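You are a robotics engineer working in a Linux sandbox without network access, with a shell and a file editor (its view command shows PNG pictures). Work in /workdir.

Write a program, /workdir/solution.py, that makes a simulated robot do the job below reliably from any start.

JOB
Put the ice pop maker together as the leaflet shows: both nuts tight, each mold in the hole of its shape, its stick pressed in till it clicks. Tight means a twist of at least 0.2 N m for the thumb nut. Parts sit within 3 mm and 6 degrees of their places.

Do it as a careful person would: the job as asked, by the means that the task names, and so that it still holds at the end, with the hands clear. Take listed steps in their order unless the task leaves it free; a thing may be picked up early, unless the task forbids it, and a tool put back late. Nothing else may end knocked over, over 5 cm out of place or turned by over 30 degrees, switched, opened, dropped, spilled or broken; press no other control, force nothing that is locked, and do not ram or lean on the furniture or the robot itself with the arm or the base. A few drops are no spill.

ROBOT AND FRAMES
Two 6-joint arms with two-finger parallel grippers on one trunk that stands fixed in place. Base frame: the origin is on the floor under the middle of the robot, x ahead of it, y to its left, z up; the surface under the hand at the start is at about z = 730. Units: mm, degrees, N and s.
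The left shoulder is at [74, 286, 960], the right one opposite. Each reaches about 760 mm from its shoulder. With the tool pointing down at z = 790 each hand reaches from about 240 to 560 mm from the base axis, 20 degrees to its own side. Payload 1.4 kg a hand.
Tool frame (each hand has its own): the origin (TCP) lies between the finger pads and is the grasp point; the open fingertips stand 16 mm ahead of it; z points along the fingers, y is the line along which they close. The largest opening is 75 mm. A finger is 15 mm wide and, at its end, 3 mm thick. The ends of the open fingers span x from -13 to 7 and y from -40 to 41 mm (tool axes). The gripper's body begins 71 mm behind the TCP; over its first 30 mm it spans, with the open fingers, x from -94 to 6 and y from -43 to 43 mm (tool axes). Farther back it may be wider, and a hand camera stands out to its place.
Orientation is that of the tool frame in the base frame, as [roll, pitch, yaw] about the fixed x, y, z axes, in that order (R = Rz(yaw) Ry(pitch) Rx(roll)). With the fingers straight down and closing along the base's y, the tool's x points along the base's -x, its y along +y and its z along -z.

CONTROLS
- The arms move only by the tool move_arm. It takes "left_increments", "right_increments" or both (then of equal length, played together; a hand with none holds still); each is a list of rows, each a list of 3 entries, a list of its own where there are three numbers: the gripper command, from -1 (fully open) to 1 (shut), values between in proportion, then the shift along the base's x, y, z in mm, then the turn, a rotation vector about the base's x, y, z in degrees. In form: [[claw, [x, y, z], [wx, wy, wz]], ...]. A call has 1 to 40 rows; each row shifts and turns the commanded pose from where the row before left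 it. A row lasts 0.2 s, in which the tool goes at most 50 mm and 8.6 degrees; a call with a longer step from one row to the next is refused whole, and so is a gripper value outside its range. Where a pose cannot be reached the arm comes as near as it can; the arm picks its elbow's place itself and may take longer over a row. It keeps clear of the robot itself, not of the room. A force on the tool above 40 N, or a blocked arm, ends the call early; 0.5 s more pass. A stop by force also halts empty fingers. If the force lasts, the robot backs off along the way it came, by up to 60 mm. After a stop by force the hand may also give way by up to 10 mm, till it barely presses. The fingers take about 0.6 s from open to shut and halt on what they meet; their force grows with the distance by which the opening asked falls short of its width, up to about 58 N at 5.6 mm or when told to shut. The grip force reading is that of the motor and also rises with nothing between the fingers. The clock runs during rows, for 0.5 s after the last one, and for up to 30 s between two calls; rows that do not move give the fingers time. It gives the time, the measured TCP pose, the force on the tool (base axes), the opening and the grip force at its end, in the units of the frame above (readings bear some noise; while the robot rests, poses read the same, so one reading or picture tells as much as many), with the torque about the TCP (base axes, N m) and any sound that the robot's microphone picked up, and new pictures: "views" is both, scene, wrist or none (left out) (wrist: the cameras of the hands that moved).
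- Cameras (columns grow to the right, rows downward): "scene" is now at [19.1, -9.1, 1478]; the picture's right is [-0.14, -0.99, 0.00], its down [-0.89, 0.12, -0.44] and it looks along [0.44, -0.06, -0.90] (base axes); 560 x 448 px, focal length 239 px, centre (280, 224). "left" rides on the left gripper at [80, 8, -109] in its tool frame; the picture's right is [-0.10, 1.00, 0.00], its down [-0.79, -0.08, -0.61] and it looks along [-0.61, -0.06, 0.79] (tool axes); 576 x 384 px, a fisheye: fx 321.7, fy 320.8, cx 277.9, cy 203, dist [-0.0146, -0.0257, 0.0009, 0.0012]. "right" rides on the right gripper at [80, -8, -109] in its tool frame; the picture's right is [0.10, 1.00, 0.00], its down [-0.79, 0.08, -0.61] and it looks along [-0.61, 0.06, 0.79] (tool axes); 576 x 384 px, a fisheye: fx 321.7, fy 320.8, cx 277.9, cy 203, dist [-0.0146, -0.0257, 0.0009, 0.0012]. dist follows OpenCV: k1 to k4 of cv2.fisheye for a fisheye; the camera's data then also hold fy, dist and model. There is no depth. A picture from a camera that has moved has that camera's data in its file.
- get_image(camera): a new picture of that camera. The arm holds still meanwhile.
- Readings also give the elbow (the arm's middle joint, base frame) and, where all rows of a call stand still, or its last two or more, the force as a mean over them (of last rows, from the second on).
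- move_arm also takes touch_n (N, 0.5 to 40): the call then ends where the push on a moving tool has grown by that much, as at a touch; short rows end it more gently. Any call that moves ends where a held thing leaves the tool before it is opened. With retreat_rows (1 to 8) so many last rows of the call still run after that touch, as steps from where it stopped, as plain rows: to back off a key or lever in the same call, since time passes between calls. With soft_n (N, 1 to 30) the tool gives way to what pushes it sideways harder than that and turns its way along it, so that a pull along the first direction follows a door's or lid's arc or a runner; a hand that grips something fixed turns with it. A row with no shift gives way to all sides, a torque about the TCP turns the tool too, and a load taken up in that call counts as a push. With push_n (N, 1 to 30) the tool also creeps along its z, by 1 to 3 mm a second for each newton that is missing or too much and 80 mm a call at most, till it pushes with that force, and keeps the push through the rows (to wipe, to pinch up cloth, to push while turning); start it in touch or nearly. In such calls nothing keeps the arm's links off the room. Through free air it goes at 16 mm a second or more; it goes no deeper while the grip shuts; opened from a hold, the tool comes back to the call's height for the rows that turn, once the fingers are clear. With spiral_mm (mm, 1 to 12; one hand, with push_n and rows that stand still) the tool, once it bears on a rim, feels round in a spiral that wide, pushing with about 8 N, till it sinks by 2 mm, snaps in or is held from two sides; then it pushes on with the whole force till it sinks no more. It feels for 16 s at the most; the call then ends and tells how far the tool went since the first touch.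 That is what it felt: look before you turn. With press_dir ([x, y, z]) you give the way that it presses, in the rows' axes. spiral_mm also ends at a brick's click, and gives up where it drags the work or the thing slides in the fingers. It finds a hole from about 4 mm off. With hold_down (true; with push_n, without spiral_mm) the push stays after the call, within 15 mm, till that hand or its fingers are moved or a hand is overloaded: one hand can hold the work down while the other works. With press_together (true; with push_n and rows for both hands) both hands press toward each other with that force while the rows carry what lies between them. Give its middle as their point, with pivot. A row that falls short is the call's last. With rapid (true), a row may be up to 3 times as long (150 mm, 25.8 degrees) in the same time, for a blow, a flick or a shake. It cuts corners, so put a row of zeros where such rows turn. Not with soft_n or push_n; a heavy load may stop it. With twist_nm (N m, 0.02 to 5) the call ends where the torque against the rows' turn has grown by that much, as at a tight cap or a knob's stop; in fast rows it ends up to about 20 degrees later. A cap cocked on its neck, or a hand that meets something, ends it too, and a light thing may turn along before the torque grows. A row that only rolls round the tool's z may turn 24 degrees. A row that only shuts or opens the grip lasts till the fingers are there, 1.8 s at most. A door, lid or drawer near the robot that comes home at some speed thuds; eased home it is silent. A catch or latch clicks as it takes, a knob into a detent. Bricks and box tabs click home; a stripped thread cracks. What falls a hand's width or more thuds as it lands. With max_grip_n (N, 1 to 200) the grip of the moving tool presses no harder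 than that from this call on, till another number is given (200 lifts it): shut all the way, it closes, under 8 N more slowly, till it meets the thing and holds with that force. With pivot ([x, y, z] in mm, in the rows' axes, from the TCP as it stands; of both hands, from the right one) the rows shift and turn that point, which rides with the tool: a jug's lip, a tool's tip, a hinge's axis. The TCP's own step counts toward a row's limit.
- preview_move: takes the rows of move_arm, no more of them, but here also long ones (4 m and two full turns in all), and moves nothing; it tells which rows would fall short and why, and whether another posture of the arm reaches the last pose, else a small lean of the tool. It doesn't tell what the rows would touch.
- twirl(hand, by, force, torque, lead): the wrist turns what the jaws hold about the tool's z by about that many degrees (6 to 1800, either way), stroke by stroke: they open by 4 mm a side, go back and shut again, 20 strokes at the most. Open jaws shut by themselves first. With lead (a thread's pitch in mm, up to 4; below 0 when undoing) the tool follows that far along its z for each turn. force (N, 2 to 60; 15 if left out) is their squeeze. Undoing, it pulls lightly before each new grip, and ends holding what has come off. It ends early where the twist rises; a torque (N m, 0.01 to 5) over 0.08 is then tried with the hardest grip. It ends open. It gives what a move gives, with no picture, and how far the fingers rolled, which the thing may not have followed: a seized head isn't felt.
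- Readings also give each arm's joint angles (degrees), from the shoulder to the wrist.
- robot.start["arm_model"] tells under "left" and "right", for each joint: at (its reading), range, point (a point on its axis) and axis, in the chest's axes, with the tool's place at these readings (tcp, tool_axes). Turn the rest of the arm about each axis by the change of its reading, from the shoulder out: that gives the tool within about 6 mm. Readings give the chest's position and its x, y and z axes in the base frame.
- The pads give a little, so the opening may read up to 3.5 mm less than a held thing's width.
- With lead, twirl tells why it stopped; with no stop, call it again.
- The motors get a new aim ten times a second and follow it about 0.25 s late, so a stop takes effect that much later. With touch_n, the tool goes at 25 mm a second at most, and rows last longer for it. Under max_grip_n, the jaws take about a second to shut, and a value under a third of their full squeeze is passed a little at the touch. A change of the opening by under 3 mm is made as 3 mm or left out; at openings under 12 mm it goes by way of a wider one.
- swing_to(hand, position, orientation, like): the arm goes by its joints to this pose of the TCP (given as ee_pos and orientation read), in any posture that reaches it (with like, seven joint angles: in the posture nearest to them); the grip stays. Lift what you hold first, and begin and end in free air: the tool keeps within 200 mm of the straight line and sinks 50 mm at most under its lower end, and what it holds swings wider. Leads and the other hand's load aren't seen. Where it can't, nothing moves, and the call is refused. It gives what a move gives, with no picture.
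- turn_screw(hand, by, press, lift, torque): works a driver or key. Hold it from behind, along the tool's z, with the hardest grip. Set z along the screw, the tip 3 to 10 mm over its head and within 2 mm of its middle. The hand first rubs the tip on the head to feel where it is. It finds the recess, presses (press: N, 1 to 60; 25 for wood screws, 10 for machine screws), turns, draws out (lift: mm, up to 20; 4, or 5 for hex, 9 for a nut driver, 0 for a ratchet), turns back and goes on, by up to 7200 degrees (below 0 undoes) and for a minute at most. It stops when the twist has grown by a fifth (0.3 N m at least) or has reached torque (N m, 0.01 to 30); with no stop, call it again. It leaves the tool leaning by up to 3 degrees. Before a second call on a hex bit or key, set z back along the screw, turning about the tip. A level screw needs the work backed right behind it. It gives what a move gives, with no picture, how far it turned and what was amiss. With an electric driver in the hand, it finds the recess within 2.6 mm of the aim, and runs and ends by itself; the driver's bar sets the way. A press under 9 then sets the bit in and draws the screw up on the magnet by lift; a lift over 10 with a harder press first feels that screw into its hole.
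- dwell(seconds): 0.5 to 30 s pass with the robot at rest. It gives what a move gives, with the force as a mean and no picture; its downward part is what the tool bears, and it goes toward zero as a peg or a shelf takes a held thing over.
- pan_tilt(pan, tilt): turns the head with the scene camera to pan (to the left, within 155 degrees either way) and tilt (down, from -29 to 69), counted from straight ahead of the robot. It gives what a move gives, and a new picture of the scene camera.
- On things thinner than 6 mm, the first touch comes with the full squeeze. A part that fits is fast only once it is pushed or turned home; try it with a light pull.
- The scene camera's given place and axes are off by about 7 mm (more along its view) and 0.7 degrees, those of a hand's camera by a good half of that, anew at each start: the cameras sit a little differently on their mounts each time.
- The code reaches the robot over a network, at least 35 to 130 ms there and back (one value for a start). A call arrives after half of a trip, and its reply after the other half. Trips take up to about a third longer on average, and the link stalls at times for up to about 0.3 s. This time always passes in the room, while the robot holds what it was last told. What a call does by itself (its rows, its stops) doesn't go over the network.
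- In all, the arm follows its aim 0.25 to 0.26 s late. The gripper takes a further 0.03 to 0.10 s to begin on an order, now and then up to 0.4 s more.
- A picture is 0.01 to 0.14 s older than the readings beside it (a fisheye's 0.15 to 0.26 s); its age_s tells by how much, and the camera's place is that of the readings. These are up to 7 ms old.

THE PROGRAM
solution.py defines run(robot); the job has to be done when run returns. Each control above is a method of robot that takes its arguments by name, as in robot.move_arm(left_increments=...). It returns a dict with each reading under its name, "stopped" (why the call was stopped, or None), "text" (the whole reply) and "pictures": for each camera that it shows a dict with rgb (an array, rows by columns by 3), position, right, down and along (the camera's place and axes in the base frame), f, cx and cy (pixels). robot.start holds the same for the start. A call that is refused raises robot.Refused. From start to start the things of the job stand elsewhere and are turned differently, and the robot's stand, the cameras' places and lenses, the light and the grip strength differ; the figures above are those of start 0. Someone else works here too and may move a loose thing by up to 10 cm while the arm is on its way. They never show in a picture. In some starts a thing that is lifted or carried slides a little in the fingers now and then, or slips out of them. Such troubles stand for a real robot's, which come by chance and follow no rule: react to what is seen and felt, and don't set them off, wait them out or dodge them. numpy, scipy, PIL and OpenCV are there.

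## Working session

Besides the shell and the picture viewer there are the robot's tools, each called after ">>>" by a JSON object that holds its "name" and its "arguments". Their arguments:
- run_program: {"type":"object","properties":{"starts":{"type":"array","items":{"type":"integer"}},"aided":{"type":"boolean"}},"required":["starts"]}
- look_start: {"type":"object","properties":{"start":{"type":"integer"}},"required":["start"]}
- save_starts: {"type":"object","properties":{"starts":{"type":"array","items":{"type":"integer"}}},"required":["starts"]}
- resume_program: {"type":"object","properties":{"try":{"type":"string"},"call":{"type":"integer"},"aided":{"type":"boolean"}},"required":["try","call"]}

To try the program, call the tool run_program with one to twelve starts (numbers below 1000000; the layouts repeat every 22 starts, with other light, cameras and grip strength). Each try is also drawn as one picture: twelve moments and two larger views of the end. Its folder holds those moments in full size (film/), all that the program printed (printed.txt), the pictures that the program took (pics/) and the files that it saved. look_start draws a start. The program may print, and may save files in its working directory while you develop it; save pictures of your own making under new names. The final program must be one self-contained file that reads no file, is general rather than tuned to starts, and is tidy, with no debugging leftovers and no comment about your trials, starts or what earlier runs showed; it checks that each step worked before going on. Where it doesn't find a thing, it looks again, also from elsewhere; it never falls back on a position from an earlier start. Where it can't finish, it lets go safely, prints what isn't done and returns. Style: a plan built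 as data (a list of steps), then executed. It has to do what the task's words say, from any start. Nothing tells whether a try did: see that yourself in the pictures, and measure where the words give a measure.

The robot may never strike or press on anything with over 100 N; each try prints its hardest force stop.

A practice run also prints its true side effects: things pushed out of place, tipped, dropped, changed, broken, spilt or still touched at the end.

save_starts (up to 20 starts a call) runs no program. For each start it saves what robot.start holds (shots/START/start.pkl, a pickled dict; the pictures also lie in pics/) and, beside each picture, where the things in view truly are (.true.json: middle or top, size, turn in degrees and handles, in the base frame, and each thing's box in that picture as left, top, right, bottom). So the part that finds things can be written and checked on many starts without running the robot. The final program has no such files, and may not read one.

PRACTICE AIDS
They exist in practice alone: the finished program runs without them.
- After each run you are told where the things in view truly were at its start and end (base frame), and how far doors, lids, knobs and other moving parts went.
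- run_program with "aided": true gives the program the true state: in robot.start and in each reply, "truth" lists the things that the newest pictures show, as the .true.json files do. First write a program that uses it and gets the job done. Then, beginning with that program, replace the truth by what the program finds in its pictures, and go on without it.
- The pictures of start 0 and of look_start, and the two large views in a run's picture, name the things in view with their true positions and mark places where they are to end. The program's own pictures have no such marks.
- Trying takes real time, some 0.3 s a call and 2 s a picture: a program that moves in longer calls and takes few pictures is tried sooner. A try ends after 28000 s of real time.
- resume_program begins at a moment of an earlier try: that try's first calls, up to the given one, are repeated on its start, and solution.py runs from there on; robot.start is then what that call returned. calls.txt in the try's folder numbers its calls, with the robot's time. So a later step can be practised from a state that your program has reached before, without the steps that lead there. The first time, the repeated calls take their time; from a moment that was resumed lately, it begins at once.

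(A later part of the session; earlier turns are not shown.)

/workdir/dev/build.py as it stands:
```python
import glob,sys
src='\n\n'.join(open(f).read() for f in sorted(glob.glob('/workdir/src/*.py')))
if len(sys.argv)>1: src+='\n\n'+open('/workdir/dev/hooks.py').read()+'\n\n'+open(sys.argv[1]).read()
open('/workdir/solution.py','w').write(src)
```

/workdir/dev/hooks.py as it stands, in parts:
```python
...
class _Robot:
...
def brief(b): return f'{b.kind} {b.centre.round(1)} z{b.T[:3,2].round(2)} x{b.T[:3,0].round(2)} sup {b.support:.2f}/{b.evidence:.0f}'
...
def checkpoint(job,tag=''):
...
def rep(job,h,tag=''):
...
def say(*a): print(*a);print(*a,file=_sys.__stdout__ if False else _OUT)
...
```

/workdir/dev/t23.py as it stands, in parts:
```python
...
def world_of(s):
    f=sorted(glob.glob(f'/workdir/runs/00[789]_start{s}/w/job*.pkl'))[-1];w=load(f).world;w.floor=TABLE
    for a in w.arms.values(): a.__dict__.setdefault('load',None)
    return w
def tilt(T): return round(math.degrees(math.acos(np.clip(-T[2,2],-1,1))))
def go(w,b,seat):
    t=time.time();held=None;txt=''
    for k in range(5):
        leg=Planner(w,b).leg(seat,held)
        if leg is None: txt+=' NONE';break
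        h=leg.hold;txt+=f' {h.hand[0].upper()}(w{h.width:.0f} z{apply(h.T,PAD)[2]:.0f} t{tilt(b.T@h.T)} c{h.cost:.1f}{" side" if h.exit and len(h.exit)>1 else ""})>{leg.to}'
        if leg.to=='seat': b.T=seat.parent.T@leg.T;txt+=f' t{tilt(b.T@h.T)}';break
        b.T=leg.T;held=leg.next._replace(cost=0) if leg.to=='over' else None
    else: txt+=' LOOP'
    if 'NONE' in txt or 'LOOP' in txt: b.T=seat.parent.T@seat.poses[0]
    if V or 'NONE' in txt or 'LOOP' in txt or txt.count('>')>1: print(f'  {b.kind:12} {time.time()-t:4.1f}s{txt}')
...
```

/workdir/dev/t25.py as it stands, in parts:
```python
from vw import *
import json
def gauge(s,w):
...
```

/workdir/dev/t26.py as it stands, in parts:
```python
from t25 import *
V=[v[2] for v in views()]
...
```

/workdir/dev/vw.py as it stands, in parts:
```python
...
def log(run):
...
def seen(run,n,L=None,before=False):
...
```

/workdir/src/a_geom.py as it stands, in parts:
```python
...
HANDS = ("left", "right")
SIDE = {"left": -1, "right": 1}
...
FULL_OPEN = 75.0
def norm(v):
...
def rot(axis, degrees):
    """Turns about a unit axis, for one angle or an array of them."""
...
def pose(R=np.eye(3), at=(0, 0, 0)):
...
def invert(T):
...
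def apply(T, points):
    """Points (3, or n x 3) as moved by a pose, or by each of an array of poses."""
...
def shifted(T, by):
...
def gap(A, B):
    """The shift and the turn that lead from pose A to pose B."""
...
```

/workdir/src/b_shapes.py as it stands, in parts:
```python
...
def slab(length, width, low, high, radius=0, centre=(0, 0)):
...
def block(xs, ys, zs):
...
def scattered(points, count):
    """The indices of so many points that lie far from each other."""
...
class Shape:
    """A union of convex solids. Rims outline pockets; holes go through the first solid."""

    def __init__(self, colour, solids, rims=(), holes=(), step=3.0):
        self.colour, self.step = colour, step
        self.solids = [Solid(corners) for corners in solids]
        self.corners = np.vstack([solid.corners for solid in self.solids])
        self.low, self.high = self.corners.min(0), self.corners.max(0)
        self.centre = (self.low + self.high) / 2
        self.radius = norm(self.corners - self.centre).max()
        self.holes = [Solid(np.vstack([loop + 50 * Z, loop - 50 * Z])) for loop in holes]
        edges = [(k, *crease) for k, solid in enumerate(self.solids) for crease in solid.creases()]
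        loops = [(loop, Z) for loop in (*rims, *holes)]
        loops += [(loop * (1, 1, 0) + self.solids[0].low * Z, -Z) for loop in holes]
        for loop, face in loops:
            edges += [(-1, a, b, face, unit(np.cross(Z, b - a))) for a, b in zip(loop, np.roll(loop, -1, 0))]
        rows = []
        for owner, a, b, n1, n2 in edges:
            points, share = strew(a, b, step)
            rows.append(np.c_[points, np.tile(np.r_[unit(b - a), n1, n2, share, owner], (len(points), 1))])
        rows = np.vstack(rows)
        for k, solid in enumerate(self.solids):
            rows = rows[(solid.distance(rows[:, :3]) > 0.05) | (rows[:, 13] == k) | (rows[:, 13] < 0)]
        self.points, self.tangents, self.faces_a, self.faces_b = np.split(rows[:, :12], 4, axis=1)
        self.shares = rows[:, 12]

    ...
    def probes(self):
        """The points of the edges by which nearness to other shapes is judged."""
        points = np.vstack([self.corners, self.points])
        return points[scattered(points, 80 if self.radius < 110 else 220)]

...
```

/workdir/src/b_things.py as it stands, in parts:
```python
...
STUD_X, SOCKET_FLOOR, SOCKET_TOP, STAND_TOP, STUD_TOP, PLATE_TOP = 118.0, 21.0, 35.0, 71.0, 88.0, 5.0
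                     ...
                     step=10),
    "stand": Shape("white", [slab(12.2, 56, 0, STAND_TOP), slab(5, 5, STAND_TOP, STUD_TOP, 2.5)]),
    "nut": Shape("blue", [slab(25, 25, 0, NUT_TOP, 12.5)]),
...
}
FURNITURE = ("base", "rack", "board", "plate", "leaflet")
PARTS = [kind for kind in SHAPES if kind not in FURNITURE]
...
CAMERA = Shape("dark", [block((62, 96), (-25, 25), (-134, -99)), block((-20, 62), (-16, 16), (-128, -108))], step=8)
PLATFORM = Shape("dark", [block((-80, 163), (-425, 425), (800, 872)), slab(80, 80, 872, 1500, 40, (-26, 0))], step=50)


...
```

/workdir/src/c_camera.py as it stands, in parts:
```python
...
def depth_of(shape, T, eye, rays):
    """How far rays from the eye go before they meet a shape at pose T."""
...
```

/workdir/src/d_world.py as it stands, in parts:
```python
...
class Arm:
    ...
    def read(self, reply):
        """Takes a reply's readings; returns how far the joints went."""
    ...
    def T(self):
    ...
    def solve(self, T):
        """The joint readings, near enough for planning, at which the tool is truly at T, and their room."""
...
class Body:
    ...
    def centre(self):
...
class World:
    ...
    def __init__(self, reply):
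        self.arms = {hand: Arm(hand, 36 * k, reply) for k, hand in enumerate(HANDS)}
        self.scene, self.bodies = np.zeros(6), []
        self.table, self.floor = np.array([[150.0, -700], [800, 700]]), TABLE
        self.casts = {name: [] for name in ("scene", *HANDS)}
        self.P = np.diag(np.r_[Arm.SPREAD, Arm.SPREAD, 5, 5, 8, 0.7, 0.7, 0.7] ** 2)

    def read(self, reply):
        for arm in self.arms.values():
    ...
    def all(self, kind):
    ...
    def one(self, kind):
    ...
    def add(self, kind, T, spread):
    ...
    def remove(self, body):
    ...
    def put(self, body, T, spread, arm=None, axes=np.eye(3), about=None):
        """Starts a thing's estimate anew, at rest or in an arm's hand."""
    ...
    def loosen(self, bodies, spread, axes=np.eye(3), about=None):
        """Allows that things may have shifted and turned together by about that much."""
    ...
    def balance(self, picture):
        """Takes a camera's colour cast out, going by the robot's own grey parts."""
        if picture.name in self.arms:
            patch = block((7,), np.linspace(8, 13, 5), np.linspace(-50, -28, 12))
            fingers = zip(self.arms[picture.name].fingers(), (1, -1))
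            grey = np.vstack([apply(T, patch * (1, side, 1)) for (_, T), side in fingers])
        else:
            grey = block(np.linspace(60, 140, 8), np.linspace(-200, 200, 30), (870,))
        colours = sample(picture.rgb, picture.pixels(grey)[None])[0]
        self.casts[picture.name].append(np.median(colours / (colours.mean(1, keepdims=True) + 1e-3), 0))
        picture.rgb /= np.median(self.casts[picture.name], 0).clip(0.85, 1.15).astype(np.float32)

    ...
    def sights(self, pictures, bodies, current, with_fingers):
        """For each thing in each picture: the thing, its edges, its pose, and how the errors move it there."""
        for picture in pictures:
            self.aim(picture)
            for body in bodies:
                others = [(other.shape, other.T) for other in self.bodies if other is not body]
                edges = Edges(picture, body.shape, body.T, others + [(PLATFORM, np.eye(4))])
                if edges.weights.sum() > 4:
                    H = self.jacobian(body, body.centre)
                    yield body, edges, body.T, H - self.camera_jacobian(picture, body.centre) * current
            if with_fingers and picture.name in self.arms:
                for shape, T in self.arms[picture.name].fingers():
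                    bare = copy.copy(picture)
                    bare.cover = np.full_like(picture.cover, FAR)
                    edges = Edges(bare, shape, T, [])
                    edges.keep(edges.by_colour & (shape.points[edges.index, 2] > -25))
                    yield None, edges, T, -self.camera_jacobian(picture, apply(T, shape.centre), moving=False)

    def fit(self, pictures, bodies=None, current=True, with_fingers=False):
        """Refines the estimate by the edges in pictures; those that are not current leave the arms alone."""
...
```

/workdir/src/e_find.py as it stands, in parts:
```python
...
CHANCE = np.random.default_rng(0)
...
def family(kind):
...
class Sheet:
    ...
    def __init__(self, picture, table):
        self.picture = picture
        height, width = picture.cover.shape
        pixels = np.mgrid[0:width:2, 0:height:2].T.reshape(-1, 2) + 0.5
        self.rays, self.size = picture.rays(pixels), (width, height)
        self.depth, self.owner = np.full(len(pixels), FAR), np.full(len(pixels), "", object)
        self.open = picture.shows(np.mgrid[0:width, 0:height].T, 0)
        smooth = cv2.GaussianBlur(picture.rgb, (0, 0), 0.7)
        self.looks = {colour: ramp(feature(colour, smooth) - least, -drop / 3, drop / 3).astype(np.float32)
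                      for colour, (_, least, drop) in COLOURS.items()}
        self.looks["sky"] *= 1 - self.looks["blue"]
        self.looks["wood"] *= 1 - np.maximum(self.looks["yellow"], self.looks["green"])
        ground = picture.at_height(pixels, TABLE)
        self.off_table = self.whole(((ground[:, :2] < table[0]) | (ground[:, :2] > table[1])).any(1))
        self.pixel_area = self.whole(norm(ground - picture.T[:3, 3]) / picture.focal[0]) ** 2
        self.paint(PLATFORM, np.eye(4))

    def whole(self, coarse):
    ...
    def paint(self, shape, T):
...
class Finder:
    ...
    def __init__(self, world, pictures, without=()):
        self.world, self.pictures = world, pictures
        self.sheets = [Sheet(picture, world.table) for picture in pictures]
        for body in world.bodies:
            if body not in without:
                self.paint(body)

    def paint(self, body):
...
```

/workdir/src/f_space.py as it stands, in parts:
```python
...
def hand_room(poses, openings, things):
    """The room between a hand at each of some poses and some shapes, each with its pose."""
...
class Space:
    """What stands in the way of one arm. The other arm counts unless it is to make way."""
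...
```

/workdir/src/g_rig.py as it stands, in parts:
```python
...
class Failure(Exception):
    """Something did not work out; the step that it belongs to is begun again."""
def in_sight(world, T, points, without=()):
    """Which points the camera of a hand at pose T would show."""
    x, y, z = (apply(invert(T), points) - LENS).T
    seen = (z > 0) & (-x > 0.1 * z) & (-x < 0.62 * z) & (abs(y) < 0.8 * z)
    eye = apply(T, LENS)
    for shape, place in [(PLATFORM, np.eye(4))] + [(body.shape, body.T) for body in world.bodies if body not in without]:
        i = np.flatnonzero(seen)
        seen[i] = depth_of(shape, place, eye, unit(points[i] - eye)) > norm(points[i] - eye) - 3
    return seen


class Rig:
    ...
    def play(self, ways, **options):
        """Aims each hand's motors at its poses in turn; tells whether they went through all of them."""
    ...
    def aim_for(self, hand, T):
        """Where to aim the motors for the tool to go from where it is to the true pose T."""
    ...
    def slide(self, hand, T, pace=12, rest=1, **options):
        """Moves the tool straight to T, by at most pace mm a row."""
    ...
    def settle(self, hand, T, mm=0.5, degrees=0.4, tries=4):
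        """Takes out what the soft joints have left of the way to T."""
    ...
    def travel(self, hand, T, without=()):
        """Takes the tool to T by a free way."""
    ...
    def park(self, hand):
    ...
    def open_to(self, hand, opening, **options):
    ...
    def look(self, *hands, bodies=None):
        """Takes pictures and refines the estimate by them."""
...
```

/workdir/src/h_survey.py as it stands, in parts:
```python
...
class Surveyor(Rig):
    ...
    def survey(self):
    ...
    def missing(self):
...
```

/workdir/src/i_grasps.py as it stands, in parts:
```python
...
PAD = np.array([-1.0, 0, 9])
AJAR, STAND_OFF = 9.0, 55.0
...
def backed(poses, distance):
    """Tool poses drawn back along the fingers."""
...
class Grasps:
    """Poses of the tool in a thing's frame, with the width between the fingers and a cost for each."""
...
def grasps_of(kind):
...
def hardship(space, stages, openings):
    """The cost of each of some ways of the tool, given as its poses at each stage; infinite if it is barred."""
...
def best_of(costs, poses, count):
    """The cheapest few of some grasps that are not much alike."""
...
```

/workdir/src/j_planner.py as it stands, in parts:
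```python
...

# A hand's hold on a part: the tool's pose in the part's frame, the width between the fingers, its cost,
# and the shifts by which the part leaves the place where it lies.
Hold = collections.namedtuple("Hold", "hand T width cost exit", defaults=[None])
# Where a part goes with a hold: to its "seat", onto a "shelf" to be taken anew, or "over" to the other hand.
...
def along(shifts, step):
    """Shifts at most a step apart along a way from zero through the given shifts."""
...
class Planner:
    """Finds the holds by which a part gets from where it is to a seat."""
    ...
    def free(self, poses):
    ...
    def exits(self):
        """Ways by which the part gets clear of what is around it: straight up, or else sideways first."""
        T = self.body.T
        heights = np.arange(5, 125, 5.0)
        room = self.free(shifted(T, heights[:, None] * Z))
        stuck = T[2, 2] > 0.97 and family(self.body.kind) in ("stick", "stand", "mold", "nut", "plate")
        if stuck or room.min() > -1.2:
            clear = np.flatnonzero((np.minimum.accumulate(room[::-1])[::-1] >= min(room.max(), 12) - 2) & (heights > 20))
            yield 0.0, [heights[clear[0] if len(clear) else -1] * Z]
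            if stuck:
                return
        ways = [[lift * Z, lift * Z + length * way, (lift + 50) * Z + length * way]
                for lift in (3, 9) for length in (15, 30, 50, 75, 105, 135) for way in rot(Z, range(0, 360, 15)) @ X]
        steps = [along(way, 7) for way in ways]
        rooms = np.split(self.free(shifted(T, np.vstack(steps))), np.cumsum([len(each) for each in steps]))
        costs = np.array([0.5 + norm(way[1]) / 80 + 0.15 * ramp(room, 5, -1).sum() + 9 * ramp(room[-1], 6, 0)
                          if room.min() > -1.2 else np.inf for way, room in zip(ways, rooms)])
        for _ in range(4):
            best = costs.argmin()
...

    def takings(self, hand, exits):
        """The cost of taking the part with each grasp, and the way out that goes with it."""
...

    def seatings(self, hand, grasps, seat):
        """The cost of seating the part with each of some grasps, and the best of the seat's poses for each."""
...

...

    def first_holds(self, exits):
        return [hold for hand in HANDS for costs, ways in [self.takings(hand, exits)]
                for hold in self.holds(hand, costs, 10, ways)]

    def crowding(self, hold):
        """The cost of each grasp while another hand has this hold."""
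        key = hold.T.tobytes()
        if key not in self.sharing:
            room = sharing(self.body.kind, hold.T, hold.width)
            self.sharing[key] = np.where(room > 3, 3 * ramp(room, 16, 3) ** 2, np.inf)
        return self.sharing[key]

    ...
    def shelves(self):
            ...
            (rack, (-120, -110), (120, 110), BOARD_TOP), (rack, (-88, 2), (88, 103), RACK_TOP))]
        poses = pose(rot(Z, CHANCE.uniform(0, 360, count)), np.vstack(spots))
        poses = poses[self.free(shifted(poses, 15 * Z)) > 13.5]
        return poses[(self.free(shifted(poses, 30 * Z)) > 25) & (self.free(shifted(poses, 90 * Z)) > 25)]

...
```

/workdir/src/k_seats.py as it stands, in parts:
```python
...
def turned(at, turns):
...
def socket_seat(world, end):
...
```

```bash
cd /workdir; python3 - <<'E'
s=open('src/b_things.py').read()
s=s.replace('''PLATFORM = Shape("dark", [block((-80, 163), (-425, 425), (800, 872)), slab(80, 80, 872, 1500, 40, (-26, 0))], step=50)
''','''MAST = Shape("dark", [slab(80, 80, 860, 1500, 40, (-26, 0))], step=50)
''')
s=s.replace('''    "stand": Shape(''','''    "platform": Shape("dark", [block((-80, 162), (-432, 432), (794, 859))], step=10,
                      fitted=lambda points: (points[:, 0] > 161) & (abs(points[:, 1]) < 400)),
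    "stand": Shape(''')
s=s.replace('FURNITURE = ("base", "rack", "board", "plate", "leaflet")','FURNITURE = ("base", "rack", "board", "plate", "leaflet", "platform")')
open('src/b_things.py','w').write(s)
s=open('src/b_shapes.py').read()
s=s.replace("holes=(), step=3.0):","holes=(), step=3.0, fitted=None):")
s=s.replace('''        self.points, self.tangents''','''        self.outline = np.vstack([self.corners, rows[:, :3]])
        rows = rows[fitted(rows[:, :3])] if fitted else rows
        self.points, self.tangents''')
s=s.replace('''        points = np.vstack([self.corners, self.points])
        return points[scattered(points, 80 if self.radius < 110 else 220)]''','''        return self.outline[scattered(self.outline, 80 if self.radius < 110 else 220)]''')
open('src/b_shapes.py','w').write(s)
s=open('src/d_world.py').read()
s=s.replace("others + [(PLATFORM, np.eye(4))])","others)")
s=s.replace('''0.7, 0.7, 0.7] ** 2)
''','''0.7, 0.7, 0.7] ** 2)
        self.add("platform", np.eye(4), np.array([1, 1, 2, 0.1, 0.1, 0.1]))
''')
s=s.replace("np.linspace(-200, 200, 30), (870,))","np.linspace(-200, 200, 30), (859,))")
open('src/d_world.py','w').write(s)
s=open('src/e_find.py').read()
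s=s.replace("        self.paint(PLATFORM, np.eye(4))\n","")
open('src/e_find.py','w').write(s)
s=open('src/f_space.py').read()
s=s.replace("[(PLATFORM, np.eye(4))] + [","[(MAST, np.eye(4))] + [")
open('src/f_space.py','w').write(s)
s=open('src/g_rig.py').read()
s=s.replace('''    for shape, place in [(PLATFORM, np.eye(4))] + [(body.shape, body.T) for body in world.bodies if body not in without]:
        i = np.flatnonzero(seen)
        seen[i] = depth_of(shape, place, eye,''','''    for body in world.bodies:
        i = np.flatnonzero(seen & (body not in without))
        seen[i] = depth_of(body.shape, body.T, eye,''')
open('src/g_rig.py','w').write(s)

s=open('src/j_planner.py').read()
s=s.replace('''# A hand's hold on a part: the tool's pose in the part's frame, the width between the fingers, its cost,
# and the shifts by which the part leaves the place where it lies.
Hold = collections.namedtuple("Hold", "hand T width cost exit", defaults=[None])''','''# A hand's hold on a part: the tool's pose in the part's frame, the width between the fingers, its cost, the
# shifts by which the part leaves its place, and the tool's pose and opening before the fingers shut, if askew.
Hold = collections.namedtuple("Hold", "hand T width cost exit askew", defaults=[None, None])''')
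i=s.index("    def takings(");j=s.index("    def seatings(")
s=s[:i]+'''    def takings(self, hand, grasps, openings, exits):
        """The cost of taking the part with each of some grasps, and the way out that goes with it."""
        space, poses = self.spaces[hand], self.body.T @ grasps.poses
        reaching = hardship(space, [backed(poses, distance) for distance in (0, 15, 32, STAND_OFF)], openings)
        i, costs = np.flatnonzero(np.isfinite(reaching)), np.full((len(exits), len(poses)), np.inf)
        for k, (cost, way) in enumerate(exits if len(i) else ()):
            leaving = hardship(space, [shifted(poses[i], by) for by in along(way, 22)], grasps.widths[i])
            costs[k, i] = cost + np.maximum(reaching[i], leaving) + grasps.costs[i] + 0.4 * (1 + poses[i, 2, 2])
        return costs.min(0), [exits[k][1] for k in costs.argmin(0)]

    def squeezes(self, hand, exits):
        """Holds for a cramped place: the fingers come in askew, and turn the part as they shut."""
        every, space, body = self.every, self.spaces[hand], self.body
        limits = np.array([2, 4, 2, 22, 8, 22, 8.0])
        near = np.flatnonzero((body.T @ every.poses)[:, 2, 2] < 0.1)
        index, changes = CHANCE.choice(near, 2500), CHANCE.uniform(-1, 1, (2500, 7)) * limits

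        def tools(index, changes):
            R = Rotation.from_rotvec(changes[:, 3:6], degrees=True).as_matrix()
            return every.poses[index] @ pose(R, PAD + changes[:, :3] - R @ PAD), every.widths[index] + 13 + changes[:, 6]

        for _ in range(6):
            poses, openings = tools(index, changes)
            room = np.minimum(space.arm.solve(body.T @ poses)[1] / 2, 6) - 20 * (openings > FULL_OPEN)
            for distance in (0, 18, 45):
                i = np.flatnonzero(room > np.percentile(room, 50 if distance else 0) - 1e-6) if distance else np.flatnonzero(room > 0)
                room[np.setdiff1d(np.arange(len(room)), i)] -= 5
                if len(i):
                    back = backed(poses[i], distance)
                    own = 1.5 * hand_room(back, openings[i], [(body.shape, np.eye(4))])
                    room[i] = np.min([room[i], own, space.room(body.T @ back, openings[i])], 0)
            best = np.argsort(norm(changes[:, 3:6:2]) / 20 + every.costs[index] - room)
            best = best[np.sort(np.unique(index[best], return_index=True)[1])][:40]
            index, changes = np.repeat(index[best], 12), np.repeat(changes[best], 12, 0)
            steps = CHANCE.normal(size=changes.shape) * limits / 4 * (np.arange(len(index)) % 12 > 0)[:, None]
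            changes = np.clip(changes + steps, -limits, limits)
        index, changes = index[::12], changes[::12]
        poses, openings = tools(index, changes)
        extra = np.where(hand_room(poses, openings, [(body.shape, np.eye(4))]) > 1, 1 + norm(changes[:, 3:6:2]) / 15, np.inf)
        costs, ways = self.takings(hand, Grasps(poses, every.widths[index], every.costs[index] + extra), openings, exits)
        return [Hold(hand, every.poses[index[i]], every.widths[index[i]], costs[i], ways[i], (poses[i], openings[i]))
                for i in best_of(costs, poses, 6)]

'''+s[j:]
i=s.index("    def first_holds(");j=s.index("    def crowding(")
s=s[:i]+'''    def first_holds(self, exits):
        holds = []
        for hand in HANDS:
            costs, ways = self.takings(hand, self.every, self.every.widths + AJAR, exits)
            holds += self.holds(hand, costs, 10, ways)
        if min([hold.cost for hold in holds] + [9]) > exits[0][0] + 2.5:
            holds += [hold for hand in HANDS for hold in self.squeezes(hand, exits)]
        return holds

'''+s[j:]
open('src/j_planner.py','w').write(s)
s=open('dev/t23.py').read()
s=s.replace("    return w\n","    if not w.one('platform'): w.add('platform',gauge(s,w),np.ones(6))\n    return w\n",1).replace("from vw import *","from t25 import *")
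s=s.replace('''{" side" if''','''{" askew" if h.askew else ""}{" side" if''')
open('dev/t23.py','w').write(s)
E
echo "__all__=[k for k in globals() if k[:2]!='__']" >> dev/t25.py; echo "__all__=[k for k in globals() if k[:2]!='__']" >> dev/t23.py
(python3 dev/t23.py 0 1 2 3 5 6 | grep -v "(w[0-9]* z[0-9]* t[0-9]* c[0-9.]*)>over" > /tmp/a.txt &  python3 dev/t23.py 8 9 10 11 14 | grep -v "(w[0-9]* z[0-9]* t[0-9]* c[0-9.]*)>over" > /tmp/b.txt; wait); cat /tmp/a.txt /tmp/b.txt
```

```text
0 [350.   -54.41]
  nut          18.3s L(w25 z14 t31 c6.4 askew)>shelf L(w25 z11 t0 c0.4)>seat t0
  round stick  19.4s R(w44 z64 t5 c3.8 askew)>over L(w11 z82 t94 c0.0)>seat t45
  round stick  17.9s R(w44 z64 t16 c5.1 askew side)>over L(w11 z100 t40 c0.0)>seat t15
  square stick 32.5s L(w10 z40 t27 c2.3 askew)>over R(w11 z82 t67 c0.0)>seat t0
1 [352.89 -68.11]
  nut           8.0s R(w25 z14 t21 c0.6)>shelf R(w25 z11 t0 c0.4)>seat t0
  nut           9.3s R(w25 z11 t17 c0.5)>shelf R(w25 z11 t0 c0.4)>seat t0
  round stick   2.8s NONE
2 [350.   -63.71]
  nut          21.6s L(w25 z14 t45 c4.5 askew)>shelf L(w25 z11 t0 c0.4)>seat t0
  square stick 28.6s L(w3 z40 t0 c4.4 askew)>over R(w11 z82 t66 c0.0)>seat t15
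  flat stick   14.3s R(w3 z40 t84 c9.4 askew side)>over L(w11 z82 t67 c0.0)>seat t15
3 [446.04 -66.24]
  nut          38.4s NONE
  flat mold     5.7s L(w26 z85 t75 c1.0)>shelf R(w48 z85 t15 c0.7)>seat t15
  round stick  12.0s R(w3 z40 t2 c1.1 side)>over L(w11 z82 t67 c0.0)>seat t15
  flat stick   27.5s NONE
5 [350.   -13.66]
  nut          22.9s NONE
  flat stick   24.3s L(w10 z24 t27 c2.5 askew)>over R(w11 z82 t58 c0.0)>seat t30
  flat stick    7.8s R(w10 z40 t18 c1.6 side)>over L(w11 z82 t65 c0.0)>seat t15
6 [350.   -51.89]
  nut          19.7s R(w25 z14 t13 c7.5 askew)>shelf R(w25 z11 t0 c0.4)>seat t0
8 [350.    37.19]
  nut          15.4s NONE
  nut          25.6s NONE
  square stick  2.4s NONE
  square stick  9.1s R(w3 z40 t4 c3.6 side)>over L(w11 z82 t59 c0.0)>seat t15
  flat stick    1.0s NONE
9 [404.51 -63.63]
  nut          30.9s NONE
  round stick   9.6s R(w3 z24 t59 c2.1 side)>over L(w11 z91 t78 c0.0)>seat t15
10 [350.   -53.04]
  square stick 19.5s R(w10 z40 t85 c6.4 askew side)>over L(w11 z91 t50 c0.0)>seat t15
11 [379.88  41.57]
  nut          12.8s NONE
  round stick  17.2s R(w3 z8 t32 c6.4 askew side)>over L(w11 z82 t77 c0.0)>seat t0
14 [350.    32.81]
  nut          20.5s NONE
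  round stick  42.9s NONE
  square stick  2.2s NONE
```

```bash
cd /workdir; python3 - <<'E'
s=open('src/j_planner.py').read()
s=s.replace('''        poses = pose(rot(Z, CHANCE.uniform(0, 360, count)), np.vstack(spots))
        poses = poses[self.free(shifted(poses, 15 * Z)) > 13.5]
        return poses[(self.free(shifted(poses, 30 * Z)) > 25) & (self.free(shifted(poses, 90 * Z)) > 25)]''','''        if self.body.kind == "nut":
            spots.append(apply(world.one("plate").T, np.repeat(block((-70, 70), (0,), (PLATE_TOP,)), 30, 0)))
        spots = np.vstack(spots)
        poses = pose(rot(Z, CHANCE.uniform(0, 360, len(spots))), spots)
        poses = poses[self.free(shifted(poses, 15 * Z)) > 13.5]
        return poses[(self.free(shifted(poses, 30 * Z)) > 25) & (self.free(shifted(poses, 90 * Z)) > 25)]''')
open('src/j_planner.py','w').write(s)
E
sed -i 's/base.T\[0,3\]=max(w.one(.rack.).T\[0,3\]-100,350)/base.T[0,3]=min(base.T[0,3],max(w.one("rack").T[0,3]-70,430))/' dev/t23.py
cat > dev/t27.py <<'E'
from t23 import *
for s,kind,at in (('14','round stick',(438,-186)),('3','flat stick',(548,-292))):
    w=world_of(s);b=min(w.all(kind),key=lambda b:norm(b.centre[:2]-at));print(s,brief(b),'rack frame',apply(invert(w.one('rack').T)@b.T,[[0,0,0],[0,0,62],[0,0,108]]).round().tolist())
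    p=Planner(w,b);ex=list(p.exits());print([(round(c,1),np.round(e[1])) for c,e in ex])
    for tag in ('now','no stands'):
        for h in p.first_holds(ex)[:4]: print('  ',tag,h.hand,h.width,apply(h.T,PAD).round(),'cost',round(h.cost,1),'tool z',(b.T@h.T)[:3,2],h.exit[1])
        for x in w.all('stand')+w.all('nut')+w.all('base'): w.remove(x)
        p=Planner(w,b)
E
python3 dev/t27.py; (python3 dev/t23.py 3 4 5 7 | grep  "NONE\|nut\|^[0-9]\|mold" > /tmp/a.txt &  python3 dev/t23.py 8 9 11 14 | grep  "NONE\|nut\|^[0-9]\|mold" > /tmp/b.txt; wait); cat /tmp/a.txt /tmp/b.txt
```

```text
14 round stick [ 438.3 -186.5  763.2] z[ 0.35 -0.9  -0.27] x[-0.57  0.02 -0.82] sup 0.71/76 rack frame [[-24.0, 133.0, 48.0], [-2.0, 78.0, 31.0], [15.0, 37.0, 19.0]]
[(np.float64(2.2), array([-67., 117.,   9.]))]
   now left 3.0 [0. 0. 8.] cost 6.9 tool z [ 0.35 -0.9  -0.27] [-67.5  116.91   9.  ]
   now right 10.0 [0. 0. 8.] cost 7.4 tool z [ 0.68 -0.56 -0.49] [-67.5  116.91   9.  ]
   now right 10.0 [0. 0. 8.] cost 7.8 tool z [ 0.77 -0.32 -0.55] [-67.5  116.91   9.  ]
   no stands left 3.0 [0. 0. 8.] cost 7.2 tool z [ 0.35 -0.9  -0.27] [-67.5  116.91   9.  ]
   no stands left 10.0 [0. 0. 8.] cost 7.4 tool z [-0.07 -1.    0.02] [-67.5  116.91   9.  ]
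   no stands left 10.0 [ 0.  0. 24.] cost 8.3 tool z [-0.07 -1.    0.02] [-67.5  116.91   9.  ]
   no stands left 3.0 [0. 0. 8.] cost 8.5 tool z [ 0.19 -0.86 -0.47] [-67.5  116.91   9.  ]
3 flat stick [ 548.4 -292.1  754.1] z[ 0.15 -0.96 -0.23] x[-0.99 -0.15 -0.01] sup 0.61/229 rack frame [[-5.0, 135.0, 37.0], [4.0, 75.0, 22.0], [10.0, 31.0, 11.0]]
[]
3 [476.04 -66.24]
  nut          40.1s NONE
  flat mold     4.9s L(w26 z85 t60 c0.9)>shelf R(w48 z85 t15 c0.7)>seat t15
  flat stick   43.2s NONE
4 [430.  -20.8]
  nut          12.2s R(w25 z14 t30 c1.2)>shelf L(w25 z11 t0 c0.4)>seat t0
5 [430.   -13.66]
  nut          12.1s R(w25 z11 t8 c1.8 askew)>shelf L(w25 z11 t0 c0.4)>seat t0
7 [ 430.   -164.39]
8 [430.    37.19]
  nut           5.9s R(w25 z11 t0 c0.1)>shelf L(w25 z11 t0 c0.3)>seat t0
  nut          27.0s NONE
  square stick  1.9s NONE
  flat stick    0.9s NONE
9 [434.51 -63.63]
  nut          18.6s R(w25 z11 t22 c0.6)>shelf L(w25 z14 t15 c0.6)>shelf L(w25 z11 t0 c0.4)>seat t0
  nut          33.5s NONE
11 [430.    41.57]
  nut           6.5s R(w25 z11 t29 c2.3)>shelf L(w25 z11 t0 c0.4)>seat t0
14 [430.    32.81]
  nut           4.9s R(w25 z11 t1 c0.0)>shelf L(w25 z11 t0 c0.9)>seat t0
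  round mold   21.7s L(w40 z83 t0 c0.0)>shelf R(w40 z83 t15 c0.0)>seat t15
  round stick   2.1s NONETraceback (most recent call last):
  File "/workdir/dev/t27.py", line 6, in <module>
    for h in p.first_holds(ex)[:4]: print('  ',tag,h.hand,h.width,apply(h.T,PAD).round(),'cost',round(h.cost,1),'tool z',(b.T@h.T)[:3,2],h.exit[1])
             ~~~~~~~~~~~~~^^^^
  File "/workdir/src/j_planner.py", line 118, in first_holds
    costs, ways = self.takings(hand, self.every, self.every.widths + AJAR, exits)
                  ~~~~~~~~~~~~^^^^^^^^^^^^^^^^^^^^^^^^^^^^^^^^^^^^^^^^^^^^^^^^^^^
  File "/workdir/src/j_planner.py", line 63, in takings
    return costs.min(0), [exits[k][1] for k in costs.argmin(0)]
           ~~~~~~~~~^^^
    return umr_minimum(a, axis, None, out, keepdims, initial, where)
ValueError: zero-size array to reduction operation minimum which has no identity
```

```bash
cd /workdir; python3 - <<'E'
s=open('src/j_planner.py').read()
s=s.replace("for lift in (3, 9) for length","for lift in (3, 9, 17) for length")
open('src/j_planner.py','w').write(s)
E
cat > src/l_handling.py <<'E'
# ------------------------------------------------------------------ taking, carrying and letting go

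GRIP_FORCE = {"base": 50, "stand": 50, "plate": 200, "nut": 40, "mold": 25, "stick": 50}
IN_HAND = np.array([1.2, 0.5, 1.2, 1.5, 3, 1.5])


class Handler(Surveyor):
    """Takes things and moves them."""

    def confirm(self, body, hand):
        """Looks at a thing that is about to be taken, and makes sure that it is where it was."""
        pictures = self.look(hand)
        if body.support < 0.5:
            self.world.loosen([body], np.array([3, 3, 2, 3, 3, 4.0]))
            self.world.fit(pictures, [body])
        if body.evidence > 15 and body.support < 0.45:
            raise Failure(f"the {body.kind} is not where it was")

    def widest(self, body, hand, local, least):
        """The widest opening from the least up with which the fingers have room on their way in."""
        openings = np.minimum(least + np.array([14, 9, 4, 0]), FULL_OPEN)
        space = Space(self.world, hand, [body])
        room = np.min([space.room(np.tile(backed(body.T @ local, distance), (4, 1, 1)), openings)
                       for distance in (0, 15, 32, STAND_OFF)], 0)
        return openings[np.minimum(room, (openings - least) / 2 + 4.5).argmax()]

    def reach(self, body, hold):
        """Brings the open fingers round a thing."""
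        hand, (local, least) = hold.hand, hold.askew or (hold.T, hold.width + AJAR)
        self.open_to(hand, self.widest(body, hand, local, least))
        self.travel(hand, backed(body.T @ local, STAND_OFF))
        before = body.T
        self.confirm(body, hand)
        if norm(gap(before, body.T)[0]) > 8:
            raise Failure(f"the {body.kind} has moved")
        self.slide(hand, backed(body.T @ local, 22))
        self.settle(hand, backed(body.T @ local, 20), 1.0, 1.0, 1)
        self.slide(hand, body.T @ local, pace=5)
        self.settle(hand, body.T @ local, 0.8, 1.0, 2)
        if norm(gap(self.arms[hand].T, body.T @ local)[0]) > 3:
            raise Failure(f"the {hand} hand does not get to the {body.kind}")

    def shut(self, body, hold):
        arm = self.arms[hold.hand]
        self.open_to(hold.hand, 0, max_grip_n=GRIP_FORCE[family(body.kind)])
        if not -5 < arm.opening - hold.width < 3:
            raise Failure(f"the {body.kind} is not between the fingers")

    def note_held(self, body, hold):
        arm = self.arms[hold.hand]
        self.world.put(body, arm.T @ invert(hold.T), IN_HAND * (2 if hold.askew else 1), arm, arm.T[:3, :3], apply(arm.T, PAD))

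    def take(self, body, hold):
        hand, arm = hold.hand, self.arms[hold.hand]
        self.reach(body, hold)
        self.shut(body, hold)
        self.note_held(body, hold)
        start = arm.T
        for by in hold.exit:
            self.slide(hand, shifted(start, by), pace=8, rest=0)
        self.look(hand)

    def let_go(self, hand, spread):
        """Opens the fingers and draws them back; the thing may shift by about spread."""
        arm = self.arms[hand]
        body = arm.load
        T = body.T
        self.open_to(hand, min(arm.opening + AJAR + 2, FULL_OPEN))
        self.world.put(body, T, spread)
        self.slide(hand, backed(arm.T, 45), pace=8)

    def pull_base(self, by):
        """Slides the base along the table, with a hand at each socket."""
        base, every, holds = self.world.one("base"), grasps_of("base"), {}
        for hand in HANDS:
            end = min(turned(np.zeros(3), (0, 180)), key=lambda end: SIDE[hand] * apply(base.T @ end, STUD_X * X)[1])
            poses = base.T @ end @ every.poses
            stages = [poses, backed(poses, STAND_OFF), shifted(poses, by / 2), shifted(poses, by), backed(shifted(poses, by), 45)]
            costs = hardship(Space(self.world, hand, [base], alone=True), stages, every.widths + AJAR) + every.costs
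            best = (costs + 1 + poses[:, 2, 2]).argmin()
            if not np.isfinite(costs[best]):
                raise Failure(f"the {hand} hand cannot reach the base")
            holds[hand] = Hold(hand, end @ every.poses[best], every.widths[best], 0)
        for hold in holds.values():
            self.reach(base, hold)
        for hold in holds.values():
            self.shut(base, hold)
        count, starts = math.ceil(norm(by) / 6), {hand: self.arms[hand].T for hand in HANDS}
        self.play({hand: [self.aim_for(hand, shifted(starts[hand], by * min(k / count, 1))) for k in range(1, count + 3)]
                   for hand in HANDS})
        gone = np.mean([self.arms[hand].T[:3, 3] - starts[hand][:3, 3] for hand in HANDS], 0)
        self.world.put(base, shifted(base.T, gone * (1, 1, 0)), np.array([2, 2, 0.3, 0.1, 0.1, 1]))
        for hand, hold in holds.items():
            self.open_to(hand, hold.width + AJAR + 2)
        for hand in HANDS:
            self.slide(hand, backed(self.arms[hand].T, STAND_OFF))
        self.look(*HANDS)
E
cat > dev/x2.py <<'E'
@guarded
def run(robot):
    job=Handler(_Robot(robot));w=job.world
    job.survey();checkpoint(job,'survey');say('missing',job.missing())
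    for b in w.bodies: print(brief(b))
    base=w.one('base')
    job.pull_base(np.array([430-base.T[0,3],0,0]));say(brief(base));checkpoint(job,'pulled')
    job.park('left')
    b=w.all('stand')[0];seat=socket_seat(w,-1 if base.T[1,0]>0 else 1)
    leg=Planner(w,b).leg(seat);job.take(b,leg.hold);h=leg.hold.hand;a=job.arms[h];rep(job,h,'taken');print(brief(b),gap(invert(leg.hold.T),b.grip))
    tool=lambda up:shifted(base.T@leg.T,up*Z)@invert(b.grip)
    job.travel(h,tool(26));job.look(h);checkpoint(job,'hover')
    def err(tag,up): print(tag,'err',*gap(tool(up),a.T),end=' ');rep(job,h)
    for k in range(6): err('settle',20);job.slide(h,tool(20))
    job.look(h)
    for d in ((1,0,0),(0,1,0),(0,0,0),(0,-.5,0),(0,0,0)):
        for k in range(3): job.slide(h,shifted(tool(20),d));err(f'step{d}',20)
    job.look(h)
    for up in (17,14,11,8,5,2,0,-2,-4,-6):
        T=tool(up)
        if up<=0: job.play({h:[shifted(job.aims[h],-2*Z)]*3})
        else: job.slide(h,T,pace=2)
        err(f'down{up}',0)
    job.look(h);checkpoint(job,'in')
    job.play({h:[shifted(job.aims[h],6*Z)]*2});rep(job,h)
    job.let_go(h,np.array([1,1,1,1,1,1.]));job.look(h);say(brief(b),apply(invert(base.T),b.T[:3,3]))
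E
python3 dev/build.py dev/x2.py
```

```text
(no output)
```

>>> {"name": "run_program", "arguments": {"starts": [9]}}

```text
start 9: the program ran to its end; ended at 104 s after 34 calls; force stops 0; side effects: none; picture: runs/009_start9/film.png
truly, at the start (base frame, mm): freezer base middle [540.0, -65.0, 747.0], turned -90.0 degrees; end stand middle [490.0, -450.0, 782.0], turned -90.0 degrees; end stand middle [585.0, -450.0, 782.0], turned -90.0 degrees; mold plate middle [490.0, 310.0, 761.0], turned 0.0 degrees; round mold middle [400.0, 200.0, 782.0], turned 0.0 degrees; round mold middle [400.0, 138.0, 782.0], turned 0.0 degrees; square mold middle [490.0, 200.0, 782.0], turned 0.0 degrees; square mold middle [470.0, 126.0, 782.0], turned -178.0 degrees; flat mold middle [580.0, 200.0, 782.0], turned 0.0 degrees; flat mold middle [580.0, 138.0, 782.0], turned 0.0 degrees; thumb nut middle [334.0, -319.0, 744.0], turned -8.0 degrees; thumb nut middle [366.0, -272.0, 747.0], turned 84.0 degrees; round pop stick middle [490.0, -280.0, 800.0], turned -90.0 degrees; round pop stick middle [433.0, -393.0, 762.0], turned 34.0 degrees; square pop stick middle [565.0, -355.0, 800.0], turned -90.0 degrees; square pop stick middle [415.0, -280.0, 800.0], turned -90.0 degrees
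truly, at the end (base frame, mm): freezer base middle [540.0, -65.0, 747.0], turned -90.0 degrees; end stand middle [490.0, -450.0, 782.0], turned -90.0 degrees; end stand middle [585.0, -450.0, 782.0], turned -90.0 degrees; mold plate middle [490.0, 310.0, 761.0], turned 0.0 degrees; round mold middle [400.0, 200.0, 782.0], turned 0.0 degrees; round mold middle [400.0, 138.0, 782.0], turned 0.0 degrees; square mold middle [490.0, 200.0, 782.0], turned 0.0 degrees; square mold middle [470.0, 126.0, 782.0], turned -178.0 degrees; flat mold middle [580.0, 200.0, 782.0], turned 0.0 degrees; flat mold middle [580.0, 138.0, 782.0], turned 0.0 degrees; thumb nut middle [334.0, -319.0, 744.0], turned -8.0 degrees; thumb nut middle [366.0, -272.0, 747.0], turned 84.0 degrees; round pop stick middle [490.0, -280.0, 800.0], turned -90.0 degrees; round pop stick middle [433.0, -393.0, 762.0], turned 34.0 degrees; square pop stick middle [565.0, -355.0, 800.0], turned -90.0 degrees; square pop stick middle [415.0, -280.0, 800.0], turned -90.0 degrees
missing []
Traceback (most recent call last):
  File "solution.py", line 1968, in run
    try: f(robot)
         ~^^^^^^^
  File "solution.py", line 1980, in run
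    job.pull_base(np.array([430-base.T[0,3],0,0]));say(brief(base));checkpoint(job,'pulled')
    ~~~~~~~~~~~~~^^^^^^^^^^^^^^^^^^^^^^^^^^^^^^^^^
  File "solution.py", line 1884, in pull_base
    raise Failure(f"the {hand} hand cannot reach the base")
<run_path>.Failure: the left hand cannot reach the base
```

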